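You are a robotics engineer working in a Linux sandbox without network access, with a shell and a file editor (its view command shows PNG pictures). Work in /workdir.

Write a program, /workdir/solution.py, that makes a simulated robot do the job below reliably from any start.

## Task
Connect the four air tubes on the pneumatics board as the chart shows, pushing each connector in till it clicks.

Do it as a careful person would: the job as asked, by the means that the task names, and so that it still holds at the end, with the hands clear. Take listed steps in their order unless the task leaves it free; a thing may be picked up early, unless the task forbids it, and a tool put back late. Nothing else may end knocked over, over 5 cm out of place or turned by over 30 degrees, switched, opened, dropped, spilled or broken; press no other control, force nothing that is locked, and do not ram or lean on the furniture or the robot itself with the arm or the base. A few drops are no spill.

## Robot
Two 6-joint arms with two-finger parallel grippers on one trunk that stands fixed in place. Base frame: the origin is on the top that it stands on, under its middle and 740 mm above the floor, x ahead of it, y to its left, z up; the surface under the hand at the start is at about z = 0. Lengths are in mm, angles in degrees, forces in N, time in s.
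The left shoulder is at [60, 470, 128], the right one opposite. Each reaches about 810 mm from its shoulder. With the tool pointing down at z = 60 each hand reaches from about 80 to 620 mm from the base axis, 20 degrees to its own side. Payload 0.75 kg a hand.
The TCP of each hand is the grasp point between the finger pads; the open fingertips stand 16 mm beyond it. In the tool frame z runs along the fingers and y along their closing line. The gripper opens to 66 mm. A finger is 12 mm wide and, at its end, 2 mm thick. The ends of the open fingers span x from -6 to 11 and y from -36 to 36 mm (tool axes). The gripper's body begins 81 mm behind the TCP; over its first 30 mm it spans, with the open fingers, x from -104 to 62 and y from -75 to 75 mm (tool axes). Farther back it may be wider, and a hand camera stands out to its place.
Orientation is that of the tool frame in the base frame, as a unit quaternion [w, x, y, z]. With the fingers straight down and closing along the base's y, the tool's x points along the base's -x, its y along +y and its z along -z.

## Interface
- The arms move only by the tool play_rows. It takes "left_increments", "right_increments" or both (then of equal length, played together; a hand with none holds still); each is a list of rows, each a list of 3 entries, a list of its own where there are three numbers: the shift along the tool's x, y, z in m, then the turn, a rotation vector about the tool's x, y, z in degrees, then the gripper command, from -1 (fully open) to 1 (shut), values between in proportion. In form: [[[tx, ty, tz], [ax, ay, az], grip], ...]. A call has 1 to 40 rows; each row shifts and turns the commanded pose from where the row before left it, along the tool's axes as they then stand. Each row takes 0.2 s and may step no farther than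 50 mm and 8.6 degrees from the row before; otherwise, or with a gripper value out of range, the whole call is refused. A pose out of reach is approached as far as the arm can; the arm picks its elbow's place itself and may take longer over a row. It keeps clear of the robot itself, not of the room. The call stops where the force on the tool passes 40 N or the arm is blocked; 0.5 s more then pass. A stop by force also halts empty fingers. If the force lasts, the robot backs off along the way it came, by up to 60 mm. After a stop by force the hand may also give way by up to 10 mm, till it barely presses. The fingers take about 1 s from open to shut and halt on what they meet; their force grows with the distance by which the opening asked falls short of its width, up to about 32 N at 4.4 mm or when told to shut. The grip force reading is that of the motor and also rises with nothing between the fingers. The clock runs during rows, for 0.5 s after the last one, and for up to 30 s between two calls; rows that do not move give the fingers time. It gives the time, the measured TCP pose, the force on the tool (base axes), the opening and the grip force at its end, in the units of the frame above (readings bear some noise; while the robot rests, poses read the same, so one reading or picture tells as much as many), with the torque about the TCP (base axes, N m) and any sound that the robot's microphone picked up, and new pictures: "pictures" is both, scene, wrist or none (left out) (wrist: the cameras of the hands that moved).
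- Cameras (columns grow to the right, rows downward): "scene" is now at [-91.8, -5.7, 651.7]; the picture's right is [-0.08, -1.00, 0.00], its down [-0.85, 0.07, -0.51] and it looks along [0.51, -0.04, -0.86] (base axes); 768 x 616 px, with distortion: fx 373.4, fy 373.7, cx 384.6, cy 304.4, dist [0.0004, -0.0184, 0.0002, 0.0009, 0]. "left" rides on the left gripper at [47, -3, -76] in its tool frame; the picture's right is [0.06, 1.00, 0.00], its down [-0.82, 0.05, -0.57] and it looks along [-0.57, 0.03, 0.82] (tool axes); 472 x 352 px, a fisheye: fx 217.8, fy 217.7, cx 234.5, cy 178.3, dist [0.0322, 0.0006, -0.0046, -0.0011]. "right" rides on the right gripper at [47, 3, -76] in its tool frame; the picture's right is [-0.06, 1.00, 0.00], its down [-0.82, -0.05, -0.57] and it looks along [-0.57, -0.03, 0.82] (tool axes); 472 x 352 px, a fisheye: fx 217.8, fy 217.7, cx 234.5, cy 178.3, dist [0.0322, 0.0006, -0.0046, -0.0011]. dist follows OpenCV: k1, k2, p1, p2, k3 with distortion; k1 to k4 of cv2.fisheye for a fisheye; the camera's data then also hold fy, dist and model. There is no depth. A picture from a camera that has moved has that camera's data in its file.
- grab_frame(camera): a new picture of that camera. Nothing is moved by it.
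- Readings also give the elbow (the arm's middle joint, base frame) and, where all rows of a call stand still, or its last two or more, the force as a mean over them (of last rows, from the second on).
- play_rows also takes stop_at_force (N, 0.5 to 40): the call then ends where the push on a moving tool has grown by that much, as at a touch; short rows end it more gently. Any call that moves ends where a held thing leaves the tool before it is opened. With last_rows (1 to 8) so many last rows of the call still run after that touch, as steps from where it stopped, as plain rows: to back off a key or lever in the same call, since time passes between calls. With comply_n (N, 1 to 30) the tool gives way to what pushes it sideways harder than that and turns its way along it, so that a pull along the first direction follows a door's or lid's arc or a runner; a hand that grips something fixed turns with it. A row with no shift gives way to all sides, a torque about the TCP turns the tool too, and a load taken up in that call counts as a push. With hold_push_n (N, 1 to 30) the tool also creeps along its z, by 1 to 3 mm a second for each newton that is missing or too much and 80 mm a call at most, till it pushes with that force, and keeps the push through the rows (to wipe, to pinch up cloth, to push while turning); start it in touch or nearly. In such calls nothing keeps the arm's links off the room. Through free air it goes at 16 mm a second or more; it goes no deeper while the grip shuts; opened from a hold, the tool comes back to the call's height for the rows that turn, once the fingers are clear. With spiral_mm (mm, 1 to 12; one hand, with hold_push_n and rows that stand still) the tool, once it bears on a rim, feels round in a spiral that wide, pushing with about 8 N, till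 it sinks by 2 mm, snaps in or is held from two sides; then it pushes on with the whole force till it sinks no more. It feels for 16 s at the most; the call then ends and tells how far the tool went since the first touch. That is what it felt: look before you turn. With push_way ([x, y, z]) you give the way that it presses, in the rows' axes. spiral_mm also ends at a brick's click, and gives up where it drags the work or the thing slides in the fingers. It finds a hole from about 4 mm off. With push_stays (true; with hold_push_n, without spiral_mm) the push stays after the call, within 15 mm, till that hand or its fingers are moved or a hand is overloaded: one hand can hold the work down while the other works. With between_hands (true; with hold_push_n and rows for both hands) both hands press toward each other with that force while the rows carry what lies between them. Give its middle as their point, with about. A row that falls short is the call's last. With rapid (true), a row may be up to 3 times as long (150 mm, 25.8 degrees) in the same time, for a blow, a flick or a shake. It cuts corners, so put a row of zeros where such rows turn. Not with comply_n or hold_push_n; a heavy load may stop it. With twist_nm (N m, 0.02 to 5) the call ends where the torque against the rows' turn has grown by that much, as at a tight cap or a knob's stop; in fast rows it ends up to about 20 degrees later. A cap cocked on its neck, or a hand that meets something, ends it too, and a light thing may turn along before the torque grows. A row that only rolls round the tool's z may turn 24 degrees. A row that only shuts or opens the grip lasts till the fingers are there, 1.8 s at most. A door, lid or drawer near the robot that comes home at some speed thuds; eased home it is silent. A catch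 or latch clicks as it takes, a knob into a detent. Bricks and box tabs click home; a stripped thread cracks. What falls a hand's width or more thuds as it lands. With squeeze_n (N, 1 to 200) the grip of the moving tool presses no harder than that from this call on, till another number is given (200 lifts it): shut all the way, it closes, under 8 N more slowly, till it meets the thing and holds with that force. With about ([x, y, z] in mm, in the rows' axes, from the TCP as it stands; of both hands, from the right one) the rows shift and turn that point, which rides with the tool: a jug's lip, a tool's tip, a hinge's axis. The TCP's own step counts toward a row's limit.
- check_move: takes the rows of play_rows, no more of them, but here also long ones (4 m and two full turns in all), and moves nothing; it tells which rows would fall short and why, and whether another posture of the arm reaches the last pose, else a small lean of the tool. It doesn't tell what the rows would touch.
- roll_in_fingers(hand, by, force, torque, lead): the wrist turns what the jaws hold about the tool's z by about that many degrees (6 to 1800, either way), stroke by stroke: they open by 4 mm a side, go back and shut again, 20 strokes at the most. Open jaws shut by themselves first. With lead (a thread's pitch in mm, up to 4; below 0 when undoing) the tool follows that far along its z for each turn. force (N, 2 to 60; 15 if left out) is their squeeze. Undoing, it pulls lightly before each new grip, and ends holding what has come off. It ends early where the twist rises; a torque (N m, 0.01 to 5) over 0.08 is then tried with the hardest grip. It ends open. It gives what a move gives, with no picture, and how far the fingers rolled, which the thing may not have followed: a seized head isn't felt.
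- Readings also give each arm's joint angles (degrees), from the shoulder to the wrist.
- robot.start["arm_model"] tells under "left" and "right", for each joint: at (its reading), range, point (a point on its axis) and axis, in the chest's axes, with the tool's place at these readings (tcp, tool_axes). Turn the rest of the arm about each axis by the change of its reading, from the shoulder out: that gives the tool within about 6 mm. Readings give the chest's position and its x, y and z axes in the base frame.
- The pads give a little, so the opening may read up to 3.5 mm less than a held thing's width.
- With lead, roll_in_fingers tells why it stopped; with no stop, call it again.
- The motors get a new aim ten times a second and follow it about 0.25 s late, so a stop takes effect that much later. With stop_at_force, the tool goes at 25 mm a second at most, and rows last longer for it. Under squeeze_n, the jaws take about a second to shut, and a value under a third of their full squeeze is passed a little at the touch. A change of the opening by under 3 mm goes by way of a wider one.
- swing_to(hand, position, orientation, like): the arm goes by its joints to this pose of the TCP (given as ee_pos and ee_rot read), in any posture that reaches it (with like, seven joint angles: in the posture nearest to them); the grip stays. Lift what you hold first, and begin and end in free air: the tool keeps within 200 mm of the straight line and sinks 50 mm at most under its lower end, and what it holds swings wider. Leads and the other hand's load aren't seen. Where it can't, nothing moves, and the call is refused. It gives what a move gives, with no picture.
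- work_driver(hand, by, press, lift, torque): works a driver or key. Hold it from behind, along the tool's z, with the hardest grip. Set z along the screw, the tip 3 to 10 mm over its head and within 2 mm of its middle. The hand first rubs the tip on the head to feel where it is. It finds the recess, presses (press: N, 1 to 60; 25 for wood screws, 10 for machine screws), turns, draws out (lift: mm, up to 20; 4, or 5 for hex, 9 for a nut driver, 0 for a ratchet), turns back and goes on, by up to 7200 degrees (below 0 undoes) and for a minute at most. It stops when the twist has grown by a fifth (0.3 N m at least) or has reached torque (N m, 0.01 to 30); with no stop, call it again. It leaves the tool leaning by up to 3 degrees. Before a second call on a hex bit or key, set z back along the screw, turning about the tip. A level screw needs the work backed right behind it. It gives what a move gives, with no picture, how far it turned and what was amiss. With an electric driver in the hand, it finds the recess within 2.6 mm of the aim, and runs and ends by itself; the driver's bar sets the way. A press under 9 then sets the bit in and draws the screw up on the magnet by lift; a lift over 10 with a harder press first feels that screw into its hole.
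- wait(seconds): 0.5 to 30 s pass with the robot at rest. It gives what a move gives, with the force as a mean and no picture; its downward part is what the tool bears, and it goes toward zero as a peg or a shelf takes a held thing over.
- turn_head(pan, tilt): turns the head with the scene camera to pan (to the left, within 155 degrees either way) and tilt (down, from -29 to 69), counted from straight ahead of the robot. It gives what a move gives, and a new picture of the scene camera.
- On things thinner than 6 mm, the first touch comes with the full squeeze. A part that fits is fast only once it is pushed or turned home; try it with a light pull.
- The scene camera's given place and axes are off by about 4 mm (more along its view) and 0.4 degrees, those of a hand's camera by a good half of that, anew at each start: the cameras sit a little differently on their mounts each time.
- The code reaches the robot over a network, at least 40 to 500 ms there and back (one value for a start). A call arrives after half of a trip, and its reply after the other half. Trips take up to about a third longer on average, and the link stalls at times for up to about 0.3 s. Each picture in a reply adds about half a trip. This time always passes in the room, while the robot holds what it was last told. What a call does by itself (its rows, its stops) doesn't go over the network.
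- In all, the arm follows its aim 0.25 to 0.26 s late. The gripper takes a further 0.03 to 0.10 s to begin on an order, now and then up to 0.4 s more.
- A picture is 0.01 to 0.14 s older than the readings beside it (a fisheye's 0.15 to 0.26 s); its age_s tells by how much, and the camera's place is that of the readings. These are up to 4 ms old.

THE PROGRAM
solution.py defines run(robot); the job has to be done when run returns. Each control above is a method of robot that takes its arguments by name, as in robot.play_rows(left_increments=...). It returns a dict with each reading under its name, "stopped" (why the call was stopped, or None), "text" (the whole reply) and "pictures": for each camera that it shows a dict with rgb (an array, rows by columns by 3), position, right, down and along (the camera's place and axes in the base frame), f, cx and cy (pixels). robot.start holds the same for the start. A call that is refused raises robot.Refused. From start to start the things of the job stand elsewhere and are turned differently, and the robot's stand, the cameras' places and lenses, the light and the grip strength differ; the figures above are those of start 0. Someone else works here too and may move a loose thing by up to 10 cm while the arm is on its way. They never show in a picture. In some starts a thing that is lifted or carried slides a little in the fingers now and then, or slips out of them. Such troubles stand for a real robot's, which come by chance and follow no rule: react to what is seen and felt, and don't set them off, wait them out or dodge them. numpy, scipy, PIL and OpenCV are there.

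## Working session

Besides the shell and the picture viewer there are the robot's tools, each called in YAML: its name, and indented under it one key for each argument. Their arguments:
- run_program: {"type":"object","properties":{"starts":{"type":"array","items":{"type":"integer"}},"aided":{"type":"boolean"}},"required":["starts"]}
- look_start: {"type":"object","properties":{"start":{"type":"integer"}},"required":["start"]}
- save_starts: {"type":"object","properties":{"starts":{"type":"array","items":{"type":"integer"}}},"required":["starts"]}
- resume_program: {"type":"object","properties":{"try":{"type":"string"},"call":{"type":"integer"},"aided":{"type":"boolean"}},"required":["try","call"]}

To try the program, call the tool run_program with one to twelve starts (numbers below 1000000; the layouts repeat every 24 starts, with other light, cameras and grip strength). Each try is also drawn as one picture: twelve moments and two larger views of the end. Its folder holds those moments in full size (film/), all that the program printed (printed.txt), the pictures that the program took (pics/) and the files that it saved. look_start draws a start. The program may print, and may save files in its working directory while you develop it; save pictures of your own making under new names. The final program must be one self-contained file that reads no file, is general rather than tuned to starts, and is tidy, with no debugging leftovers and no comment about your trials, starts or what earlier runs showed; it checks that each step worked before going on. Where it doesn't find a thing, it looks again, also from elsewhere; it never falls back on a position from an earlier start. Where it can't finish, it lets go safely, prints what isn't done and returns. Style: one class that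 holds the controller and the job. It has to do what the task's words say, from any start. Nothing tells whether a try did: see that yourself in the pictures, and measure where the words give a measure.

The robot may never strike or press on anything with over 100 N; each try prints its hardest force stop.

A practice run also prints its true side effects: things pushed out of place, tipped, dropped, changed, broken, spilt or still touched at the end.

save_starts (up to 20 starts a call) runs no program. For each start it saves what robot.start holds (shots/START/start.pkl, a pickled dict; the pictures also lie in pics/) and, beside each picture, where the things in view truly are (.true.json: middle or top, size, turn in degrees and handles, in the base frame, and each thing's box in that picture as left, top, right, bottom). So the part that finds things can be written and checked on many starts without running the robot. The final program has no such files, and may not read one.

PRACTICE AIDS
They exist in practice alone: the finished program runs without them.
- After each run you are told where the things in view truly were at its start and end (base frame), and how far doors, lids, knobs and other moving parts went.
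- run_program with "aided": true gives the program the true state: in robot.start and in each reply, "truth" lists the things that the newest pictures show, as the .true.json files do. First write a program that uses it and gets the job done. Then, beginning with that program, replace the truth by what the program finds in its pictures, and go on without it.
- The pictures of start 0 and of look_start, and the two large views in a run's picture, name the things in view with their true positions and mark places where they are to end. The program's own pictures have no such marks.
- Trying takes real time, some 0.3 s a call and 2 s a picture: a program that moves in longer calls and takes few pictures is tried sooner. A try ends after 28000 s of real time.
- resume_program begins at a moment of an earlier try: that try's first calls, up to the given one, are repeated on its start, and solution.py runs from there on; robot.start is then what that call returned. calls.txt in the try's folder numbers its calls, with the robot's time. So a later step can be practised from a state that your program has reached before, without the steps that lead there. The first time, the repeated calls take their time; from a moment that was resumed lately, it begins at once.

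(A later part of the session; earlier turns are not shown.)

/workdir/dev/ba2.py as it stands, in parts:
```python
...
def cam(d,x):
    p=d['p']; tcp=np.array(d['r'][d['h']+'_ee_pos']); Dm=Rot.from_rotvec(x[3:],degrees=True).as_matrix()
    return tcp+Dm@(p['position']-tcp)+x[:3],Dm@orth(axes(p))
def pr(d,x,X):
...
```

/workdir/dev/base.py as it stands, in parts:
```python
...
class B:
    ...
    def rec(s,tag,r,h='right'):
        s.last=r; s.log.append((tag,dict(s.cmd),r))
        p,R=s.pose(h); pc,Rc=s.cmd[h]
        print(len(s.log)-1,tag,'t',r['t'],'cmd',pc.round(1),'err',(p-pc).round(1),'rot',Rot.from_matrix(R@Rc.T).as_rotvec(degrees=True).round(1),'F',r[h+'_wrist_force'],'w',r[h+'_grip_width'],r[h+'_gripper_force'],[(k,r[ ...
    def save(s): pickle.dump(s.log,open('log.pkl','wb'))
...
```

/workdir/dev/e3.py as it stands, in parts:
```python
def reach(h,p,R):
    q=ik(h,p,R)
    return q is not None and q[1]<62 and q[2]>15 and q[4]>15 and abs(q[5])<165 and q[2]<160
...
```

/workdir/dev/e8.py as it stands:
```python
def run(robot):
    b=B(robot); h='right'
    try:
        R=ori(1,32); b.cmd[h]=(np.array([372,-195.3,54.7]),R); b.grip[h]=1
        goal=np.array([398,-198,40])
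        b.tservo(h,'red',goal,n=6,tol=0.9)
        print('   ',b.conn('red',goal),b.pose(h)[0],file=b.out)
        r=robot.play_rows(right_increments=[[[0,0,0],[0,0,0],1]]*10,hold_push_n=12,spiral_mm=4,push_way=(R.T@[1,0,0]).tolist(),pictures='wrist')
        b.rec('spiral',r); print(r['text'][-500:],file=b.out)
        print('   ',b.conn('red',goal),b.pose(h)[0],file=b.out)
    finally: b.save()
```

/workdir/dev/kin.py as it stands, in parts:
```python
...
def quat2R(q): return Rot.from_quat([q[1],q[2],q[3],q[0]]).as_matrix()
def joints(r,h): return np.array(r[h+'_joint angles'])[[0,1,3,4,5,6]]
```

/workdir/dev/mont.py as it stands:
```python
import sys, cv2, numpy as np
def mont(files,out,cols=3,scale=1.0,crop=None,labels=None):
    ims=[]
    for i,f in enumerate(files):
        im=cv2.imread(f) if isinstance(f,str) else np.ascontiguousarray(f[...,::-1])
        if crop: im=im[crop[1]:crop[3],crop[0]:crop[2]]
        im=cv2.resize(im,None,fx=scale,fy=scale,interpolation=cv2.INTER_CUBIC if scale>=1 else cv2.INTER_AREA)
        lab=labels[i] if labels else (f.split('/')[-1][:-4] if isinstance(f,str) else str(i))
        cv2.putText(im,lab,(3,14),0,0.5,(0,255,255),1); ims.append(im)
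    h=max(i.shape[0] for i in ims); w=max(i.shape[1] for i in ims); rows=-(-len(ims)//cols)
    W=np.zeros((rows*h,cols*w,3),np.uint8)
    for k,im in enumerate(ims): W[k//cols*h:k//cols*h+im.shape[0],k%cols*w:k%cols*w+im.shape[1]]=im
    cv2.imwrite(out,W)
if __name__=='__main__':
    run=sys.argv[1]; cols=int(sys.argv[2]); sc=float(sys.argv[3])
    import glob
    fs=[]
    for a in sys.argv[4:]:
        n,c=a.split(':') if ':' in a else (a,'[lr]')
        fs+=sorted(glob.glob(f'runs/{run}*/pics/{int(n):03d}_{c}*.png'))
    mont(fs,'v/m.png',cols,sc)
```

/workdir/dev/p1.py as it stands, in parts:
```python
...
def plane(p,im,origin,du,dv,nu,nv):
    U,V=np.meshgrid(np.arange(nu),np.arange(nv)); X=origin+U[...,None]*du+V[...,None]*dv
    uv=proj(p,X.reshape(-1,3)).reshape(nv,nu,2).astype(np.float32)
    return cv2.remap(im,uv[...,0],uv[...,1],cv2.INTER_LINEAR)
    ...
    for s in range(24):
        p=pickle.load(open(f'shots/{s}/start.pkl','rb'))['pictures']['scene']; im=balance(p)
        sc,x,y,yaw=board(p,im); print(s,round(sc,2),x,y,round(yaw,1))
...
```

View /workdir/v/m.png

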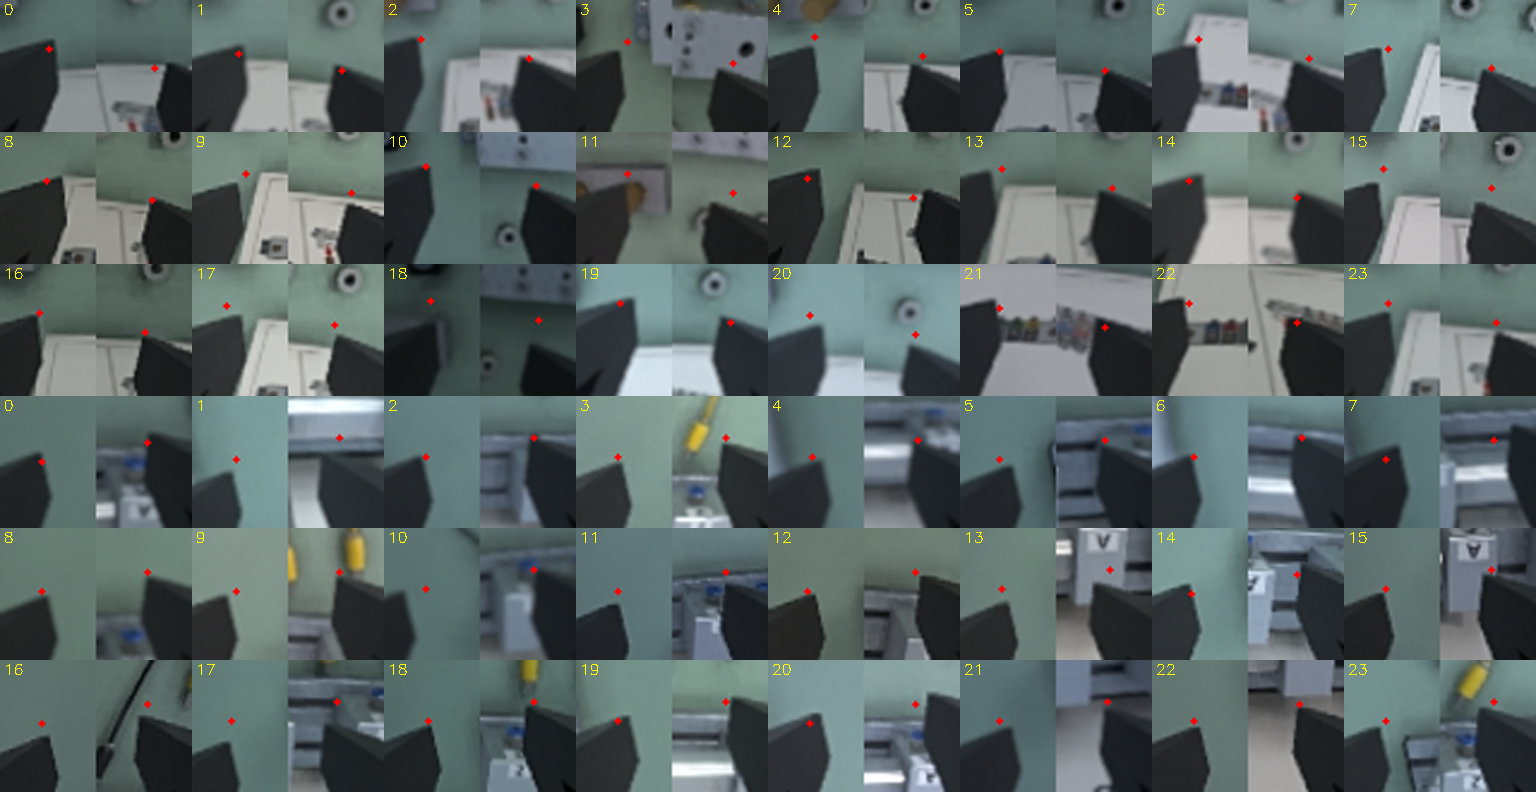

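```bash
cd /workdir; mkdir -p src; cat > src/a_head.py <<'EOF'
"""Connects the four air tubes on the pneumatics board as the chart shows.

The scene camera finds the board, reads the chart and finds the loose connectors. Each hand
camera is calibrated against its own fingers and against the row of ports. One connector after
the other is then picked from the table, lined up with its port by sight, felt into the bore,
pushed till it clicks and tried with a light pull. Lengths are in mm, angles in degrees.
"""
import cv2
import numpy as np
from scipy import ndimage
from scipy.optimize import least_squares
from scipy.spatial.transform import Rotation

HANDS = ("left", "right")
COLOURS = ("yellow", "blue", "red", "black")
UP = np.array([0.0, 0.0, 1.0])

# The board, in its own frame: origin on the table under the mouth of port G, x into the ports.
PORTS = {"G": 0, "P1": -80, "P2": -125, "1": -215, "4": -260, "2": -305, "A": -385, "B": -485}
PORT_HEIGHT = 42.0
RING_RADIUS, BORE_RADIUS, RING_DEPTH = 6.8, 4.0, 2.5
SEAT_DEPTH = 13.5
CHART_FOOT, CHART_LEAN = 82.0, 29.0
WALL = -707.0
OBSTACLES = np.array([              # lowest and highest corner
    [[-2, -535, 0], [70, 48, 20]],        # rail
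    [[8, -510, 0], [62, 25, 80]],         # blocks
    [[12, -28, 0], [55, 28, 125]],        # gauge
    [[18, -128, 0], [50, -78, 96]],       # supply handle
    [[18, -302, 0], [58, -242, 132]],     # valve lever
    [[-400, 140, 0], [120, 900, 60]],     # the neighbour's things
], float)

# A connector along its axis, from the middle of its coloured body: start, end, radius.
BODY, COLLAR, STEM, TUBE = (-11.5, 11.5, 6.5), (-15.0, -11.5, 4.6), (11.5, 23.0, 3.0), (-32.0, -15.0, 2.6)

# The arms.
SHOULDERS = {"left": np.array([60.0, 470.0, 128.0]), "right": np.array([60.0, -470.0, 128.0])}
MIRROR = {"left": -1.0, "right": 1.0}
UPPER_ARM, FOREARM, HAND_LENGTH = np.array([60.0, 0.0, 300.0]), 300.0, 199.75
FLANGE = np.array([[0.0, 0.0, 1.0], [0.0, 1.0, 0.0], [-1.0, 0.0, 0.0]])
SLACK = np.array([0.3, 0.4, 0.45, 0.15, 0.15, 0.1])         # friction: degrees to either side
SOFTNESS = np.array([0.75, 0.18, 0.25, 0.8, 0.35, 1.0])     # degrees per N m
FULL_OPENING = 66.0
# A finger as the hand camera sees it (tool frame, y from its pad): two corners of its end first.
FINGER = np.array([[8.5, 0.6, 15.5], [-2.5, 0.5, 12.7], [-26.0, 7.0, -56.0], [-26.0, 7.0, -80.0],
                   [18.5, 70.0, -70.0], [20.0, 70.0, -37.5], [18.5, 10.0, -37.5]])


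class Setback(Exception):
    """A step went wrong; the job lets go, looks again and goes on."""


def turn(axis, degrees):
    """Rotation matrix about the x, y or z axis."""
    c, s = np.cos(np.radians(degrees)), np.sin(np.radians(degrees))
    return np.array({"x": [[1, 0, 0], [0, c, -s], [0, s, c]],
                     "y": [[c, 0, s], [0, 1, 0], [-s, 0, c]],
                     "z": [[c, -s, 0], [s, c, 0], [0, 0, 1]]}[axis], float)


def spin(vector):
    """Rotation matrix of a rotation vector in degrees."""
    return Rotation.from_rotvec(vector, degrees=True).as_matrix()


def wrap(degrees):
    return (degrees + 180.0) % 360.0 - 180.0


def attitude(yaw, tilt, roll=0.0):
    """Tool axes with the fingers leaning forward by tilt, rolled about the heading yaw."""
    return turn("z", yaw) @ turn("x", roll) @ turn("y", -tilt) @ np.diag([-1.0, 1.0, -1.0])


def forward(hand, joints):
    """Place and axes of the TCP at these six joint angles."""
    sign = MIRROR[hand]
    axes = turn("z", sign * joints[0]) @ turn("y", joints[1])
    place = SHOULDERS[hand] + axes @ UPPER_ARM
    axes = axes @ turn("y", joints[2] - 90.0)
    place = place + FOREARM * axes[:, 0]
    axes = axes @ turn("x", sign * joints[3]) @ turn("y", joints[4]) @ turn("x", sign * joints[5])
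    return place + HAND_LENGTH * axes[:, 0], axes @ FLANGE


def inverse(hand, place, axes):
    """Joint angles for a TCP pose, with the wrist bent downward; None if out of reach."""
    sign, upper = MIRROR[hand], np.linalg.norm(UPPER_ARM)
    wrist = place - HAND_LENGTH * axes[:, 2] - SHOULDERS[hand]
    span = np.linalg.norm(wrist)
    if not 20.0 < span < upper + FOREARM - 1.0:
        return None
    crank = np.degrees(np.arctan2(UPPER_ARM[0], UPPER_ARM[2]))
    waist = np.degrees(np.arctan2(wrist[1], wrist[0]))
    shoulder = np.degrees(np.arccos(wrist[2] / span)
                          - np.arccos((upper ** 2 + span ** 2 - FOREARM ** 2) / (2 * upper * span))) - crank
    elbow = np.degrees(np.arccos((span ** 2 - upper ** 2 - FOREARM ** 2) / (2 * upper * FOREARM))) + crank
    rest = (turn("z", waist) @ turn("y", shoulder + elbow - 90.0)).T @ axes @ FLANGE.T
    roll, pitch, twist = np.degrees([np.arctan2(rest[1, 0], -rest[2, 0]), np.arccos(np.clip(rest[0, 0], -1, 1)),
                                     np.arctan2(rest[0, 1], rest[0, 2])])
    return np.array([sign * waist, shoulder, elbow, sign * roll, pitch, sign * twist])


def derivative(function, at, step=1e-3):
    """Numerical Jacobian."""
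    here = function(at)
    return np.stack([(function(at + step * unit) - here) / step for unit in np.eye(len(at))], axis=-1)


def project(view, points):
    """Pixels at which a view shows these points."""
    x, y, z = ((np.reshape(points, (-1, 3)) - view["origin"]) @ view["axes"]).T
    k = view["dist"]
    if view["model"] == "fisheye":
        radius = np.hypot(x, y) + 1e-9
        angle = np.arctan2(radius, z)
        scale = angle * np.polyval([k[3], k[2], k[1], k[0], 1.0], angle ** 2) / radius
        a, b = x * scale, y * scale
    else:
        x, y = x / z, y / z
        r2 = x * x + y * y
        scale = np.polyval([k[4], k[1], k[0], 1.0], r2)
        a = x * scale + 2 * k[2] * x * y + k[3] * (r2 + 2 * x * x)
        b = y * scale + 2 * k[3] * x * y + k[2] * (r2 + 2 * y * y)
    return np.stack([a * view["f"] + view["cx"], b * view["fy"] + view["cy"]], axis=1)


def sample(view, image, points):
    """What an image of this view holds at a two-dimensional array of points."""
    pixels = project(view, points).reshape(*points.shape[:2], 2).astype(np.float32)
    return cv2.remap(image, pixels[..., 0], pixels[..., 1], cv2.INTER_LINEAR)


def lattice(origin, first, first_steps, second, second_steps):
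    """A two-dimensional array of points on a plane."""
    return (origin + np.multiply.outer(first_steps, first)[:, None]
            + np.multiply.outer(second_steps, second)[None])


def cylinder(view, centre, axis, part):
    """Pixels of both end circles of a cylinder (start, end, radius) along an axis."""
    side = np.cross(axis, centre - view["origin"] + 1e-6)
    side /= np.linalg.norm(side)
    angles = np.linspace(0.0, 2 * np.pi, 20, endpoint=False)
    rim = part[2] * (np.outer(np.cos(angles), side) + np.outer(np.sin(angles), np.cross(side, axis)))
    return project(view, np.concatenate([centre + part[0] * axis + rim, centre + part[1] * axis + rim]))


def depth_inside(pixels, outline):
    """How far pixels lie inside the convex hull of an outline; negative outside."""
    corners = outline[cv2.convexHull(outline.astype(np.float32), returnPoints=False).ravel()]
    edges = np.roll(corners, -1, axis=0) - corners
    normals = np.stack([-edges[:, 1], edges[:, 0]], axis=1) / (np.linalg.norm(edges, axis=1)[:, None] + 1e-9)
    return (pixels @ normals.T - (corners * normals).sum(axis=1)).min(axis=1)


def ramp(value, low, high):
    """0 at low, 1 at high."""
    return np.clip((value - low) / (high - low), 0.0, 1.0)
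EOF
cat > src/b_core.py <<'EOF'


class TubeJob:
    """The controller of both arms and the job that it does."""

    def __init__(self, robot):
        self.robot = robot
        self.reply = robot.start
        self.aim = {hand: self.read_pose(hand) for hand in HANDS}
        self.opening = {hand: FULL_OPENING for hand in HANDS}
        self.lag = {hand: np.zeros(6) for hand in HANDS}
        self.heading = {hand: np.zeros(6) for hand in HANDS}
        self.mount = {hand: self.given_mount(hand) for hand in HANDS}
        # What is not known exactly: x, y and yaw of the board, then for each arm the errors of
        # its six joint readings and the shift of its hand along the tool axes.
        self.state = np.zeros(21)
        self.spread = np.diag(np.array([4, 4, 0.6] + 2 * [1, 1, 1, 2.5, 2.5, 3.5, 7, 3, 4]) ** 2)
        self.calibrated = set()
        self.wiring = {}
        self.plugged = set()
        self.held = None
        self.troubles = []

    def note(self, text):
        print(f"[{self.reply['t']:6.1f} s] {text}")

    # ------------------------------------------------------------------ where the hands are

    def read_pose(self, hand):
        w, x, y, z = self.reply[hand + "_ee_rot"]
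        return np.array(self.reply[hand + "_ee_pos"], float), Rotation.from_quat([x, y, z, w]).as_matrix()

    def read_joints(self, hand):
        """The joint readings, refined so that they agree with the finer reading of the TCP."""
        joints = np.delete(np.array(self.reply[hand + "_joint angles"], float), 2)
        slope = derivative(lambda q: forward(hand, q)[0], joints)
        return joints + np.linalg.pinv(slope) @ (self.read_pose(hand)[0] - forward(hand, joints)[0])

    @staticmethod
    def arm_errors(hand, state):
        first = 3 + 9 * HANDS.index(hand)
        return state[first:first + 6], state[first + 6:first + 9]

    def true_pose(self, hand, joints, state):
        offsets, shift = self.arm_errors(hand, state)
        place, axes = forward(hand, joints + offsets)
        return place + axes @ shift, axes

    def pose(self, hand):
        """Where the TCP is believed to be."""
        return self.true_pose(hand, self.read_joints(hand), self.state)

    def joints_for(self, hand, place, axes):
        """The joint readings at which the TCP truly has this pose, or None."""
        offsets, shift = self.arm_errors(hand, self.state)
        joints = inverse(hand, place - axes @ shift, axes)
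        return None if joints is None else joints - offsets

    def on_board(self, point, state=None):
        """From the board's frame to the base frame."""
        x, y, yaw = (self.state if state is None else state)[:3]
        return np.array([x, y, 0.0]) + np.asarray(point, float) @ turn("z", yaw).T

    def from_board(self, point):
        """From the base frame to the board's frame."""
        return (point - self.on_board([0, 0, 0])) @ turn("z", self.state[2])

    def mouth(self, port):
        return self.on_board([0.0, PORTS[port], PORT_HEIGHT])

    # ------------------------------------------------------------------ moving

    def rows_to(self, hand, joints, step):
        """Rows that take the commanded pose straight to that of these joint angles."""
        (place, axes), (goal, goal_axes) = self.aim[hand], forward(hand, joints)
        rotation = Rotation.from_matrix(axes.T @ goal_axes).as_rotvec(degrees=True)
        count = int(max(np.linalg.norm(goal - place) / step, np.linalg.norm(rotation) / 7.0)) + 1
        self.aim[hand] = goal, goal_axes
        return [[((axes @ spin(rotation * k / count)).T @ (goal - place) / count / 1000.0).tolist(),
                 (rotation / count).tolist(), self.grip(hand)] for k in range(count)]

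    def grip(self, hand):
        return float(1.0 - 2.0 * self.opening[hand] / FULL_OPENING)

    def still(self, hand, count):
        return [[[0.0, 0.0, 0.0], [0.0, 0.0, 0.0], self.grip(hand)]] * count

    def play(self, hand, rows, pictures="none"):
        for first in range(0, len(rows), 40):
            wanted = pictures if first + 40 >= len(rows) else "none"
            self.reply = self.robot.play_rows(**{hand + "_increments": rows[first:first + 40]}, pictures=wanted)
            if self.reply["stopped"] or any("out of reach" in key for key in self.reply):
                self.aim[hand] = self.read_pose(hand)
                self.heading[hand] = np.zeros(6)
                raise Setback(f"the {hand} arm stopped: {self.reply['stopped'] or 'out of reach'}")

    def goal_joints(self, hand, place, axes, near):
        """As joints_for, with the wrist bent the way that is nearest to the given angles."""
        joints = self.joints_for(hand, place, axes)
        if joints is None:
            raise Setback(f"the {hand} arm cannot reach {np.round(place)}")
        offsets = self.arm_errors(hand, self.state)[0]
        flipped = (joints + offsets) * [1, 1, 1, 1, -1, 1] + [0, 0, 0, 180, 0, 180] - offsets
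        return near + min(wrap(joints - near), wrap(flipped - near), key=np.linalg.norm)

    def move(self, hand, *poses, step=30.0, pictures="none", free=True):
        """Goes through true poses, allowing for joint friction. Free moves also learn the sag."""
        rows, goal = [], self.read_joints(hand)
        for place, axes in poses:
            start, goal = goal, self.goal_joints(hand, place, axes, goal)
            self.heading[hand] = np.where(abs(goal - start) > 0.25, np.sign(goal - start), self.heading[hand])
            rows += self.rows_to(hand, goal + self.lag[hand] + self.heading[hand] * SLACK, step)
        self.play(hand, rows + self.still(hand, 2 if len(rows) > 2 else 0), pictures)
        if free:
            self.lag[hand] += 0.8 * np.clip(goal - self.read_joints(hand), -1.5, 1.5)

    def settle(self, hand, place, axes, within):
        for _ in range(4):
            if np.linalg.norm(self.pose(hand)[0] - place) < within:
                return
            self.move(hand, (place, axes), step=10.0)

    def set_opening(self, hand, opening):
        self.opening[hand] = opening
        self.play(hand, self.still(hand, 2))

    def width(self, hand):
        return self.reply[hand + "_grip_width"]

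    # ------------------------------------------------------------------ pictures

    def given_mount(self, hand):
        """Place and axes of a hand camera in the tool frame."""
        view = self.view_of(self.robot.start["pictures"][hand])
        place, axes = self.read_pose(hand)
        return axes.T @ (view["origin"] - place), axes.T @ view["axes"]

    @staticmethod
    def view_of(picture):
        left, _, right = np.linalg.svd(np.array([picture["right"], picture["down"], picture["along"]], float).T)
        return dict(picture, origin=np.array(picture["position"], float), axes=left @ right)

    def from_hand(self, hand, view, pose):
        """The view as it stands when the TCP has this pose."""
        return dict(view, origin=pose[0] + pose[1] @ self.mount[hand][0], axes=pose[1] @ self.mount[hand][1])

    def finger_outlines(self, hand, view):
        view = self.from_hand(hand, view, (np.zeros(3), np.eye(3)))
        return [project(view, (FINGER + [0.0, self.width(hand) / 2, 0.0]) * [1, side, 1]) for side in (-1, 1)]

    def picture(self, camera):
        if camera not in (self.reply.get("pictures") or {}):
            self.reply = dict(self.reply, pictures=self.robot.grab_frame(camera=camera)["pictures"])
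        return self.reply["pictures"][camera]

    def look(self, camera):
        """A view with its colours balanced on the table, a map for each colour and one of what is usable."""
        view = self.view_of(self.picture(camera))
        rgb = view["rgb"].astype(np.float32)
        usable = np.ones(rgb.shape[:2], np.float32)
        if camera in HANDS:
            view = self.from_hand(camera, view, self.pose(camera))
            rows, columns = np.indices(usable.shape)
            usable[np.hypot(columns - view["cx"], rows - view["cy"]) > 1.04 * view["f"]] = 0.0
            for outline in self.finger_outlines(camera, view):
                cv2.fillPoly(usable, [np.round(outline).astype(np.int32)], 0.0)
        edge = self.state[0] - 15.0 if self.state[0] else 350.0
        table = lattice(np.zeros(3), [1, 0, 0], np.arange(150.0, edge, 6.0), [0, 1, 0], np.arange(-450.0, 120.0, 6.0))
        shades = sample(view, rgb, table)[sample(view, usable, table) > 0.99]
        shades = shades if len(shades) > 20 else rgb[:60, 150:320].reshape(-1, 3)
        rgb *= (np.array([100.0, 125.0, 115.0]) / np.maximum(np.median(shades, axis=0), 1.0)).astype(np.float32)
        red, green, blue = cv2.split(rgb)
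        total = red + green + blue + 60.0
        view.update(rgb=rgb, usable=usable,
                    blue=ramp((2 * blue - red - green) / total, 0.25, 0.55),
                    red=ramp((2 * red - green - blue) / total, 0.1, 0.5),
                    yellow=ramp((red + green - 2 * blue) / total, 0.1, 0.45))
        view["yellow"] *= ramp(green / (red + 1.0), 0.5, 0.7)
        view["red"] *= 1.0 - ramp(green / (red + 1.0), 0.55, 0.75)
        view["black"] = ramp(rgb.max(axis=2), 88.0, 56.0) * (1.0 - view["blue"]) * (1.0 - view["red"])
        return view

    # ------------------------------------------------------------------ the board and the chart

    def find_board(self, view):
        """Matches the row of blue port rings; true if it was found."""
        xs, ys = np.arange(280.0, 580.0), np.arange(-640.0, 230.0)
        blue = sample(view, view["blue"], lattice(PORT_HEIGHT * UP, [1, 0, 0], xs, [0, 1, 0], ys))
        spots = np.clip(cv2.GaussianBlur(blue, (0, 0), 4) - cv2.GaussianBlur(blue, (0, 0), 9), 0.0, 0.2)
        best = (0.0,)
        for yaw in np.arange(-12.0, 12.1, 0.5):
            shifts = np.outer(list(PORTS.values()), turn("z", yaw)[:2, 1])
            score = sum(cv2.warpAffine(spots, np.float32([[1, 0, -dy], [0, 1, -dx]]), spots.shape[::-1])
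                        for dx, dy in shifts)
            score = cv2.GaussianBlur(score, (0, 0), 2)
            row, column = np.unravel_index(score.argmax(), score.shape)
            best = max(best, (score[row, column], xs[row], ys[column], yaw))
        if best[0] > 0.95:
            self.state[:3] = best[1:]
        return best[0] > 0.95

    def read_chart(self, view):
        """Reads the colours of the eight lines that hang from the chart's ports; true if it could."""
        up = turn("z", self.state[2]) @ turn("y", CHART_LEAN)[:, 2]
        points = lattice(self.on_board([CHART_FOOT, 0, 0]), up, np.arange(60.0, 280.0),
                         turn("z", self.state[2])[:, 1], np.arange(120.0, -600.0, -1.0))
        light = sample(view, view["rgb"], points).min(axis=2)
        paper = cv2.morphologyEx(light, cv2.MORPH_CLOSE, np.ones((1, 19)))
        lines = cv2.erode(1.0 - light / (paper + 1.0), np.ones((11, 1))) * (paper > 80.0) > 0.35
        maps = np.stack([sample(view, view[colour], points) for colour in COLOURS[:3]] + [0.0 * light + 0.25])
        readings = []
        for row, ink in enumerate(lines):
            runs = [run for run, in ndimage.find_objects(ndimage.label(ink)[0])]
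            names = [COLOURS[maps[:, row, run].mean(axis=1).argmax()] for run in runs]
            readings += [tuple(names[k:k + 8]) for k in range(len(runs) - 7)
                         if sorted(names[k:k + 8]) == sorted(2 * COLOURS) and runs[k + 7].start - runs[k].start < 400]
        best = max(set(readings), key=readings.count, default=None)
        if readings.count(best) >= 5:
            self.wiring = dict(zip(PORTS, best))
        return bool(self.wiring)

    # ------------------------------------------------------------------ calibrating an arm

    def learn_mount(self, hand, views):
        """Shifts a hand camera so that the fingertips lie where its pictures show them."""
        light = np.max([view["rgb"].max(axis=2) for view in views], axis=0)
        fingers = ramp(light, 110.0, 65.0).astype(np.float32)
        seen = []
        for outline in self.finger_outlines(hand, views[0]):
            corner = np.round(outline[0]).astype(int) - [25, 12]
            shape = np.zeros((60, 50), np.uint8)
            cv2.fillPoly(shape, [np.round((outline - corner) * 16).astype(np.int32)], 255, cv2.LINE_AA, 4)
            window = fingers[corner[1] - 16:corner[1] + 76, corner[0] - 16:corner[0] + 66]
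            misfit = cv2.matchTemplate(window, shape.astype(np.float32) / 255.0, cv2.TM_SQDIFF)
            weights = np.exp(np.maximum((misfit.min() - misfit) / 8.0, -30.0))
            seen.append(outline[0] + np.array(ndimage.center_of_mass(weights))[::-1] - 16.0)
        place, axes = self.mount[hand]

        def residual(shift):
            self.mount[hand] = place + shift, axes
            tips = [outline[0] for outline in self.finger_outlines(hand, views[0])]
            return np.concatenate([np.ravel(tips) - np.ravel(seen), shift / 2.0])

        residual(least_squares(residual, np.zeros(3)).x)

    @staticmethod
    def ring_spots(view):
        """Middle and radius of each compact blue spot that is wholly in view."""
        clear = cv2.erode(view["usable"], np.ones((7, 7)), borderValue=0.0)
        spots = []
        for contour in cv2.findContours(np.uint8(view["blue"] > 0.5), cv2.RETR_EXTERNAL, cv2.CHAIN_APPROX_NONE)[0]:
            moments = cv2.moments(cv2.convexHull(contour))
            radius = cv2.minEnclosingCircle(contour)[1] + 0.5
            if moments["m00"] > max(12.0, 0.9 * radius ** 2) and clear[contour[:, 0, 1], contour[:, 0, 0]].all():
                spots.append([moments["m10"] / moments["m00"], moments["m01"] / moments["m00"], radius])
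        return np.reshape(spots, (-1, 3))

    def sight_rail(self, hand, view, joints):
        """Improves the state from the free port rings in a hand camera's view (a Kalman update)."""
        rings = np.array([[RING_DEPTH / 2, y, PORT_HEIGHT] for port, y in PORTS.items() if port not in self.plugged])
        spots = self.ring_spots(view)
        if len(rings) < 2 or len(spots) < 2:
            return 0

        def predict(state):         # the last six entries: how this one pose strays from the model
            place, axes = self.true_pose(hand, joints, state)
            pose = place + state[21:24], spin(state[24:]) @ axes
            return project(self.from_hand(hand, view, pose), self.on_board(rings, state))

        prior = np.concatenate([self.state, np.zeros(6)])
        spread = np.diag(np.array([0.0] * 21 + [1.3] * 3 + [0.3] * 3) ** 2)
        spread[:21, :21] = self.spread
        sizes = view["f"] * RING_RADIUS / np.linalg.norm(self.on_board(rings) - view["origin"], axis=1)
        pairs = [(ring, spot) for ring, size in enumerate(sizes) for spot in range(len(spots))
                 if 0.7 * size < spots[spot, 2] < 1.35 * size + 1.0]
        expected, slope = predict(prior), derivative(predict, prior)

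        def update(matches, about, expected, slope):
            rows = np.concatenate([slope[ring] for ring, _ in matches])
            misses = np.concatenate([spots[spot, :2] - expected[ring] for ring, spot in matches])
            gain = spread @ rows.T @ np.linalg.inv(rows @ spread @ rows.T + np.eye(len(rows)))
            return prior + gain @ (misses + rows @ (about - prior)), spread - gain @ rows @ spread

        def evidence(pair, state, spread):
            ring, spot = pair
            miss = spots[spot, :2] - expected[ring] - slope[ring] @ (state - prior)
            scatter = slope[ring] @ spread @ slope[ring].T + 4.0 * np.eye(2)
            return 9.0 - 0.5 * (miss @ np.linalg.solve(scatter, miss) + np.log(np.linalg.det(scatter)))

        best = (0.0, [])
        for pair in pairs:
            matches, total, gained = [], 0.0, evidence(pair, prior, spread)
            while gained > (0.0 if matches else -4.0):
                matches, total = matches + [pair], total + gained
                state, narrowed = update(matches, prior, expected, slope)
                gained, pair = max([(evidence(other, state, narrowed), other) for other in pairs
                                    if all(other[0] != ring and other[1] != spot for ring, spot in matches)],
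                                   default=(0.0, None))
            best = max(best, (total, matches))
        matches = best[1]
        if len(matches) < (2 if hand in self.calibrated else 3):
            return 0
        state = prior
        for _ in range(3):
            state, narrowed = update(matches, state, predict(state), derivative(predict, state))
        self.state, self.spread = state[:21], narrowed[:21, :21]
        return len(matches)

    # ------------------------------------------------------------------ seeing connectors

    @staticmethod
    def pixels_round(view, outline, margin):
        """Usable pixels near an outline."""
        low = np.maximum(outline.min(axis=0) - margin, 0).astype(int)
        high = np.minimum(outline.max(axis=0) + margin + 1, view["usable"].shape[::-1]).astype(int)
        rows, columns = np.nonzero(view["usable"][low[1]:max(high[1], 0), low[0]:max(high[0], 0)])
        pixels = np.stack([columns, rows], axis=1) + low
        return pixels[depth_inside(pixels, outline) > -margin]

    @staticmethod
    def body_shape(view, pixels, centre, axis, blur):
        """How much of each pixel shows a connector's coloured body."""
        shape = ramp(depth_inside(pixels, cylinder(view, centre, axis, BODY)), -blur, blur)
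        if axis @ (centre - view["origin"]) > 0:
            shape *= ramp(depth_inside(pixels, cylinder(view, centre, axis, COLLAR)), blur, -blur)
        return shape

    def fit_lying(self, view, colour, x, y, yaw):
        """Fits a connector that lies on the table; gives it with a score up to 1, or None."""
        def placed(guess):
            return np.array([guess[0], guess[1], BODY[2]]), turn("z", guess[2])[:, 0]

        guess = np.array([x, y, yaw], float)
        scale = view["f"] / np.linalg.norm(placed(guess)[0] - view["origin"])
        for blur in (max(2.5 * scale, 1.5), 1.2):
            centre, axis = placed(guess)
            pixels = self.pixels_round(view, cylinder(view, centre, axis, BODY), blur + 3.0 * scale)
            if len(pixels) < 30:
                return None
            pixels = pixels[::1 + len(pixels) // 1500]
            seen = view[colour][pixels[:, 1], pixels[:, 0]]
            foreign = np.max([view[other][pixels[:, 1], pixels[:, 0]] for other in COLOURS if other != colour], axis=0)
            weight = 1.0 - foreign * (1.0 - seen)
            own = ramp(depth_inside(pixels, cylinder(view, centre, axis, BODY)), -1.0, 1.0)
            for part in (TUBE, STEM) if colour == "black" else (TUBE,):
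                weight *= 1.0 - (1.0 - own) * ramp(depth_inside(pixels, cylinder(view, centre, axis, part)), -2.0, 0.0)
            guess = least_squares(lambda g: weight * (self.body_shape(view, pixels, *placed(g), blur) - seen),
                                  guess, x_scale=[1, 1, 5], diff_step=1e-4, max_nfev=12, xtol=1e-4).x
        centre, axis = placed(guess)
        shape = self.body_shape(view, pixels, centre, axis, blur)
        inside, outside = weight * (shape > 0.8), weight * (shape < 0.05)
        if inside.sum() < 0.35 * (shape > 0.8).sum() + 3.0 or not outside.any():
            return None
        return dict(colour=colour, centre=centre, yaw=wrap(guess[2]), covered=1.0 - inside.sum() / (shape > 0.8).sum(),
                    score=np.average(seen, weights=inside) - np.average(seen, weights=outside))

    def tube_behind(self, view, colour, centre, yaw):
        """How plainly a tube leaves this connector on the side opposite to yaw."""
        axes = turn("z", yaw)
        points = lattice(centre - 1.0 * UP, -axes[:, 0], np.arange(19.0, 42.0, 2.0), axes[:, 1], np.arange(-4.0, 4.1))
        on_table = self.from_board(points)[..., 0] < -8.0
        return float((sample(view, view[colour] * view["usable"], points) * on_table).max(axis=1).mean())

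    def find_connectors(self, view, colour, near=None):
        """The loose connectors of a colour in a view, the plainest first; all over the table or near a point."""
        if near is None:
            xs, ys = np.arange(70.0, self.state[0] + 20.0, 2.0), np.arange(-620.0, 260.0, 2.0)
        else:
            xs, ys = np.arange(-60.0, 61.0, 2.0) + near[0], np.arange(-60.0, 61.0, 2.0) + near[1]
        points = lattice(BODY[2] * UP, [1, 0, 0], xs, [0, 1, 0], ys)
        paint = sample(view, view[colour] * view["usable"], points)
        blobs = cv2.GaussianBlur(paint, (0, 0), 2.0)
        peaks = (blobs == ndimage.maximum_filter(blobs, 9)) & (blobs > 0.45)
        peaks &= cv2.blur(paint, (25, 25)) < 0.45
        board = self.from_board(points)
        peaks &= (board[..., 0] < -7.0) | (board[..., 1] > 55.0) | (board[..., 1] < -545.0)
        found = []
        for point in points[peaks][np.argsort(-blobs[peaks])][:14]:
            if any(np.linalg.norm(point - other["centre"]) < 11.0 for other in found):
                continue
            yaws = np.arange(0.0, 360.0, 15.0)
            yaw = max(yaws, key=lambda yaw: self.lies_along(view, colour, point, yaw))
            connector = self.fit_lying(view, colour, point[0], point[1], yaw)
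            if connector is None:
                continue
            tubes = [self.tube_behind(view, colour, connector["centre"], connector["yaw"] + flip) for flip in (0, 180)]
            if tubes[1] > tubes[0]:
                connector = self.fit_lying(view, colour, *connector["centre"][:2], connector["yaw"] + 180.0) or connector
            connector["score"] -= 0.3 * min(tubes) + max(0.0, 0.3 - max(tubes))
            if connector["score"] > 0.5 and all(np.linalg.norm(connector["centre"] - other["centre"]) > 10.0
                                                for other in found):
                found.append(connector)
        return sorted(found, key=lambda connector: -connector["score"])

    @staticmethod
    def lies_along(view, colour, point, yaw):
        """A rough score for a connector at this point with this heading."""
        axes = turn("z", yaw)
        paint = sample(view, view[colour], lattice(point, axes[:, 0], np.arange(-30.0, 11.0, 4.0),
                                                   axes[:, 1], np.array([-10.0, -4.0, 0.0, 4.0, 10.0])))
        return paint[5:, 1:4].mean() - paint[5:, ::4].mean() + 0.3 * paint[:3, 2].mean()
EOF
cat > dev/t1.py <<'EOF'
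import sys,pickle,json,glob,time,numpy as np
src=open('src/a_head.py').read()+open('src/b_core.py').read(); exec(src)
np.set_printoptions(suppress=True,linewidth=200,precision=2)
class Rob: pass
def truth(T,colour):
    out=[]
    for t in T:
        if t['name']==colour+' connector':
            a=turn('z',t['yaw']+90)[:,0]; out.append((np.array(t['centre'])-4*a,t['yaw']+90))
    return out
if __name__=='__main__':
  E=[]
  for s in range(24):
    r=Rob(); r.start=pickle.load(open(f'shots/{s}/start.pkl','rb')); j=TubeJob(r); t0=time.time()
    v=j.look('scene'); ok=j.find_board(v); t1=time.time(); ch=j.read_chart(v); t2=time.time()
    T=json.load(open(glob.glob(f'shots/{s}/pics/*scene.true.json')[0])); o=''
    for c in COLOURS:
        F=j.find_connectors(v,c); o+=' | '+c[:3]
        for f in F:
            d,tc,ty=min((np.linalg.norm((f['centre']-x)[:2]),tuple(x),y) for x,y in truth(T,c))
            o+=' %.2f'%f['score']+('(%d,%d)'%(d,wrap(f['yaw']-ty)) if d>10 or abs(wrap(f['yaw']-ty))>8 else '')
            if d<12: E.append([*(f['centre']-tc)[:2],wrap(f['yaw']-ty)])
    print(s,ok,''.join(c[:3:2] for c in j.wiring.values()),'%.1f %.1f %.1f'%(t1-t0,t2-t1,time.time()-t2),o)
  E=np.array(E); print(len(E),E.mean(0),E.std(0),abs(E).max(0))
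EOF
python3 dev/t1.py
```

```text
Traceback (most recent call last):
  File "/workdir/dev/t1.py", line 20, in <module>
    d,tc,ty=min((np.linalg.norm((f['centre']-x)[:2]),tuple(x),y) for x,y in truth(T,c))
                                                                            ~~~~~^^^^^
  File "/workdir/dev/t1.py", line 8, in truth
    if t['name']==colour+' connector':
       ~^^^^^^^^
TypeError: string indices must be integers, not 'str'
```

```bash
cd /workdir; sed -i "s/    out=\[\]\$/    out=[]; T=T['things'] if isinstance(T,dict) else T/" dev/t1.py; python3 dev/t1.py
```

```text
0 True ylylbububardbard 0.5 0.1 1.2  | yel 0.97 0.97 0.77(389,-12) 0.51(384,-8) | blu 0.99 0.98 | red 0.99 0.98 | bla 0.95 0.71
1 True ylylbububardbard 0.5 0.1 0.8  | yel 0.97 0.97 0.69(357,-19) 0.64(345,-20) 0.56(341,167) | blu 0.99 0.98 | red 0.97 0.93 | bla 0.87 0.80
2 True ylylbububardbard 0.5 0.0 0.6  | yel 0.97 0.97 0.72(353,-22) 0.54(367,161) | blu 1.00 0.99 | red 0.99 0.99 | bla 0.91 0.84
3 True ylylbububardbard 0.4 0.0 0.6  | yel 0.94 0.94 0.85(541,-157) 0.74(397,19) 0.73(396,19) 0.59(531,-157) 0.55(415,-157) 0.54(397,-157) 0.53(398,-158) | blu 0.99 0.99 | red 1.00 0.99 | bla 0.90 0.73 0.63(524,-51) 0.51(494,-34)
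4 True ylylbububardbard 0.4 0.0 0.5  | yel 0.96 0.95 0.69(328,-12) 0.54(285,169) 0.52(320,170) 0.52(283,169) 0.50(305,170) | blu 0.99 0.98 | red 0.99 0.97 | bla 0.97 0.95
5 True ylylbububardbard 0.3 0.0 0.6  | yel 0.97 0.96 0.70(399,33) 0.52(441,35) 0.51(426,35) | blu 0.99 0.99 | red 0.99 0.99 | bla 0.83 0.82
6 True ylylbububardbard 0.4 0.0 0.6  | yel 0.95 0.94 0.69(338,21) 0.51(371,-150) | blu 0.93 0.92 | red 0.98 0.97 | bla 0.94 0.92
7 True ylylbububardbard 0.4 0.0 0.6  | yel 0.96 0.96 0.70(365,-17) 0.69(368,-18) 0.59(365,-16) 0.52(410,168) | blu 0.99 0.98 | red 0.99 0.99 | bla 0.96 0.93
8 True ylylbububardbard 0.5 0.1 0.7  | yel 0.96 0.96 0.71(362,14) 0.69(347,18) 0.51(337,-161) | blu 0.99 0.98 | red 1.00 0.99 | bla 0.95 0.92
9 True ylylbububardbard 0.5 0.1 0.6  | yel 0.95 0.94 0.67(408,-18) 0.67(411,-20) 0.54(408,165) 0.50(411,166) | blu 0.97 0.96 | red 0.98 0.93 | bla 0.92 0.92
10 True ylylbububardbard 0.3 0.1 1.0  | yel 0.97(10,2) 0.97(11,2) 0.68(390,-21) 0.59(381,-19) | blu 0.99 0.98 | red 0.99 0.97 | bla 0.88(13,0) 0.63(643,-71)
11 True ylylbububardbard 0.4 0.1 0.6  | yel 0.97 0.97 0.68(364,-25) 0.58(357,-22) 0.50(346,162) 0.50(359,162) | blu 0.99 0.98 | red 0.98 0.97 | bla 0.92 0.91
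12 True ylylbububardbard 0.4 0.1 0.6  | yel 0.96 0.96 0.74(391,18) 0.73(397,18) 0.66(384,19) 0.52(389,-157) | blu 0.99 0.99 | red 0.97(7,-179) 0.96(8,178) 0.54(40,-9) | bla 0.97 0.96 0.56(235,31)
13 True ylylbububardbard 0.4 0.0 0.7  | yel 0.95 0.95 0.71(354,20) 0.55(351,22) | blu 0.96 0.96(10,0) | red 0.87(10,-1) 0.80(10,-2) | bla 0.95 0.92
14 True ylylbububardbard 0.5 0.1 1.3  | yel 0.95 0.89 0.75(416,-35) 0.75(425,-32) 0.64(412,-29) 0.56(407,151) 0.54(408,150) | blu 0.97 0.93 | red 0.97 0.97 | bla 0.82 0.58(53,175) 0.53 0.51(138,171)
15 True ylylbububardbard 0.5 0.1 1.4  | yel 0.96 0.96 0.80(425,-22) 0.70(420,-20) 0.56(424,163) | blu 0.98 0.97 | red 0.92 0.83 | bla 0.93(11,1) 0.91(11,2)
16 True ylylbububardbard 0.5 0.1 1.0  | yel 0.97 0.96 0.70(331,19) 0.69(328,17) | blu 1.00 0.99 | red 1.00 0.99 | bla 0.97 0.88
17 True ylylbububardbard 0.5 0.1 0.7  | yel 0.97 0.96 0.77(381,-13) 0.76(382,-14) | blu 0.98 0.96 | red 1.00 0.96 | bla 0.93 0.69(155,-135) 0.57
18 True ylylbububardbard 0.5 0.1 1.2  | yel 0.95 0.95 0.77(343,-6) 0.55(337,177) | blu 0.99 0.97 | red 0.99 0.99 | bla 0.95 0.83
19 True ylylbububardbard 0.5 0.1 1.0  | yel 0.94(11,-1) 0.94(10,-1) 0.71(344,-8) 0.55(340,-9) 0.55(428,178) 0.53(463,179) 0.53(380,178) | blu 0.97 0.85 | red 0.86(10,0) 0.81(10,1) | bla 0.96(11,0) 0.93(12,2) 0.72(578,-47) 0.52(579,168)
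20 True ylylbububardbard 0.5 0.1 0.9  | yel 0.96(15,2) 0.95(15,1) 0.66(393,-11) 0.55(384,-7) 0.51(461,175) | blu 0.98(13,0) 0.98(13,0) | red 0.98(14,0) 0.98(14,1) | bla 0.94(15,3) 0.88(17,1) 0.66(593,-31)
21 True ylylbububardbard 0.5 0.1 0.9  | yel 0.97 0.97 0.74(380,-9) 0.60(374,-13) | blu 0.99 0.99 | red 0.99 0.99 | bla 0.94(12,2) 0.94(11,0) 0.72(157,36) 0.57(597,19)
22 True ylylbububardbard 0.4 0.0 0.7  | yel 0.97 0.95 0.76(361,-41) 0.73(371,-42) 0.53(360,-39) 0.52(342,141) | blu 0.98 0.97 | red 0.97 0.89 | bla 0.98 0.97
23 True ylylbububardbard 0.4 0.0 0.7  | yel 0.96 0.92 0.74(405,24) 0.67(403,25) 0.53(462,-150) 0.53(417,-151) | blu 0.99 0.99 | red 0.99(11,1) 0.99(12,0) | bla 0.94 0.91
179 [-1.16 -0.87  0.73] [ 4.85  4.43 18.95] [ 11.82  11.56 179.38]
```

```bash
cd /workdir; cat > dev/t2.py <<'EOF'
import sys; sys.path.insert(0,'dev')
from t1 import *
from mont import mont
out=[];lab=[]
for s,c in [(0,'black'),(10,'black'),(14,'black'),(17,'black'),(21,'black'),(12,'red'),(3,'black'),(1,'black')]:
    r=Rob(); r.start=pickle.load(open(f'shots/{s}/start.pkl','rb')); j=TubeJob(r); v=j.look('scene'); j.find_board(v)
    T=json.load(open(glob.glob(f'shots/{s}/pics/*scene.true.json')[0])); tt=truth(T,c); m=np.mean([x for x,_ in tt],0); print(s,tt,j.state[:3])
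    P=lattice(m,[-1,0,0],np.arange(-50,50,.4),[0,-1,0],np.arange(-70,70,.4))
    a=np.clip(sample(v,v['rgb'],P)*1.5,0,255).astype(np.uint8); b=(sample(v,v[c],P)*255).astype(np.uint8)
    out+=[a,np.dstack([b]*3)]; lab+=[str(s),'']
mont(out,'v/m.png',4,1,labels=lab)
EOF
python3 dev/t2.py
```

```text
0 [(array([ 367.5 , -169.94,    7.  ]), 29.0), (array([ 393.5 , -217.94,    7.  ]), 29.0)] [419. 107.   0.]
10 [(array([ 370.81, -415.41,    7.  ]), 37.0), (array([ 403.81, -458.41,    7.  ]), 37.0)] [423.   46.    0.5]
14 [(array([ 401.06, -272.31,    7.  ]), -10.0), (array([ 393.06, -325.31,    6.  ]), -10.0)] [421.  103.    0.5]
17 [(array([ 400.47, -319.12,    6.  ]), -28.0), (array([ 374.47, -367.12,    7.  ]), -28.0)] [424.  100.   -0.5]
21 [(array([ 267.61, -341.88,    6.  ]), -32.0), (array([ 241.68, -385.76,    7.  ]), -34.0)] [371.  65.   0.]
12 [(array([305.88, -44.03,   9.  ]), 194.0), (array([307.86, -72.04,   7.  ]), 165.0)] [426. 106.   0.]
3 [(array([ 278.17, -254.17,    7.  ]), 17.0), (array([ 294.17, -305.17,    7.  ]), 17.0)] [469.  55.   0.]
1 [(array([ 387.37, -333.31,    7.  ]), -25.0), (array([ 364.37, -382.31,    7.  ]), -25.0)] [417. 106.   0.]
```

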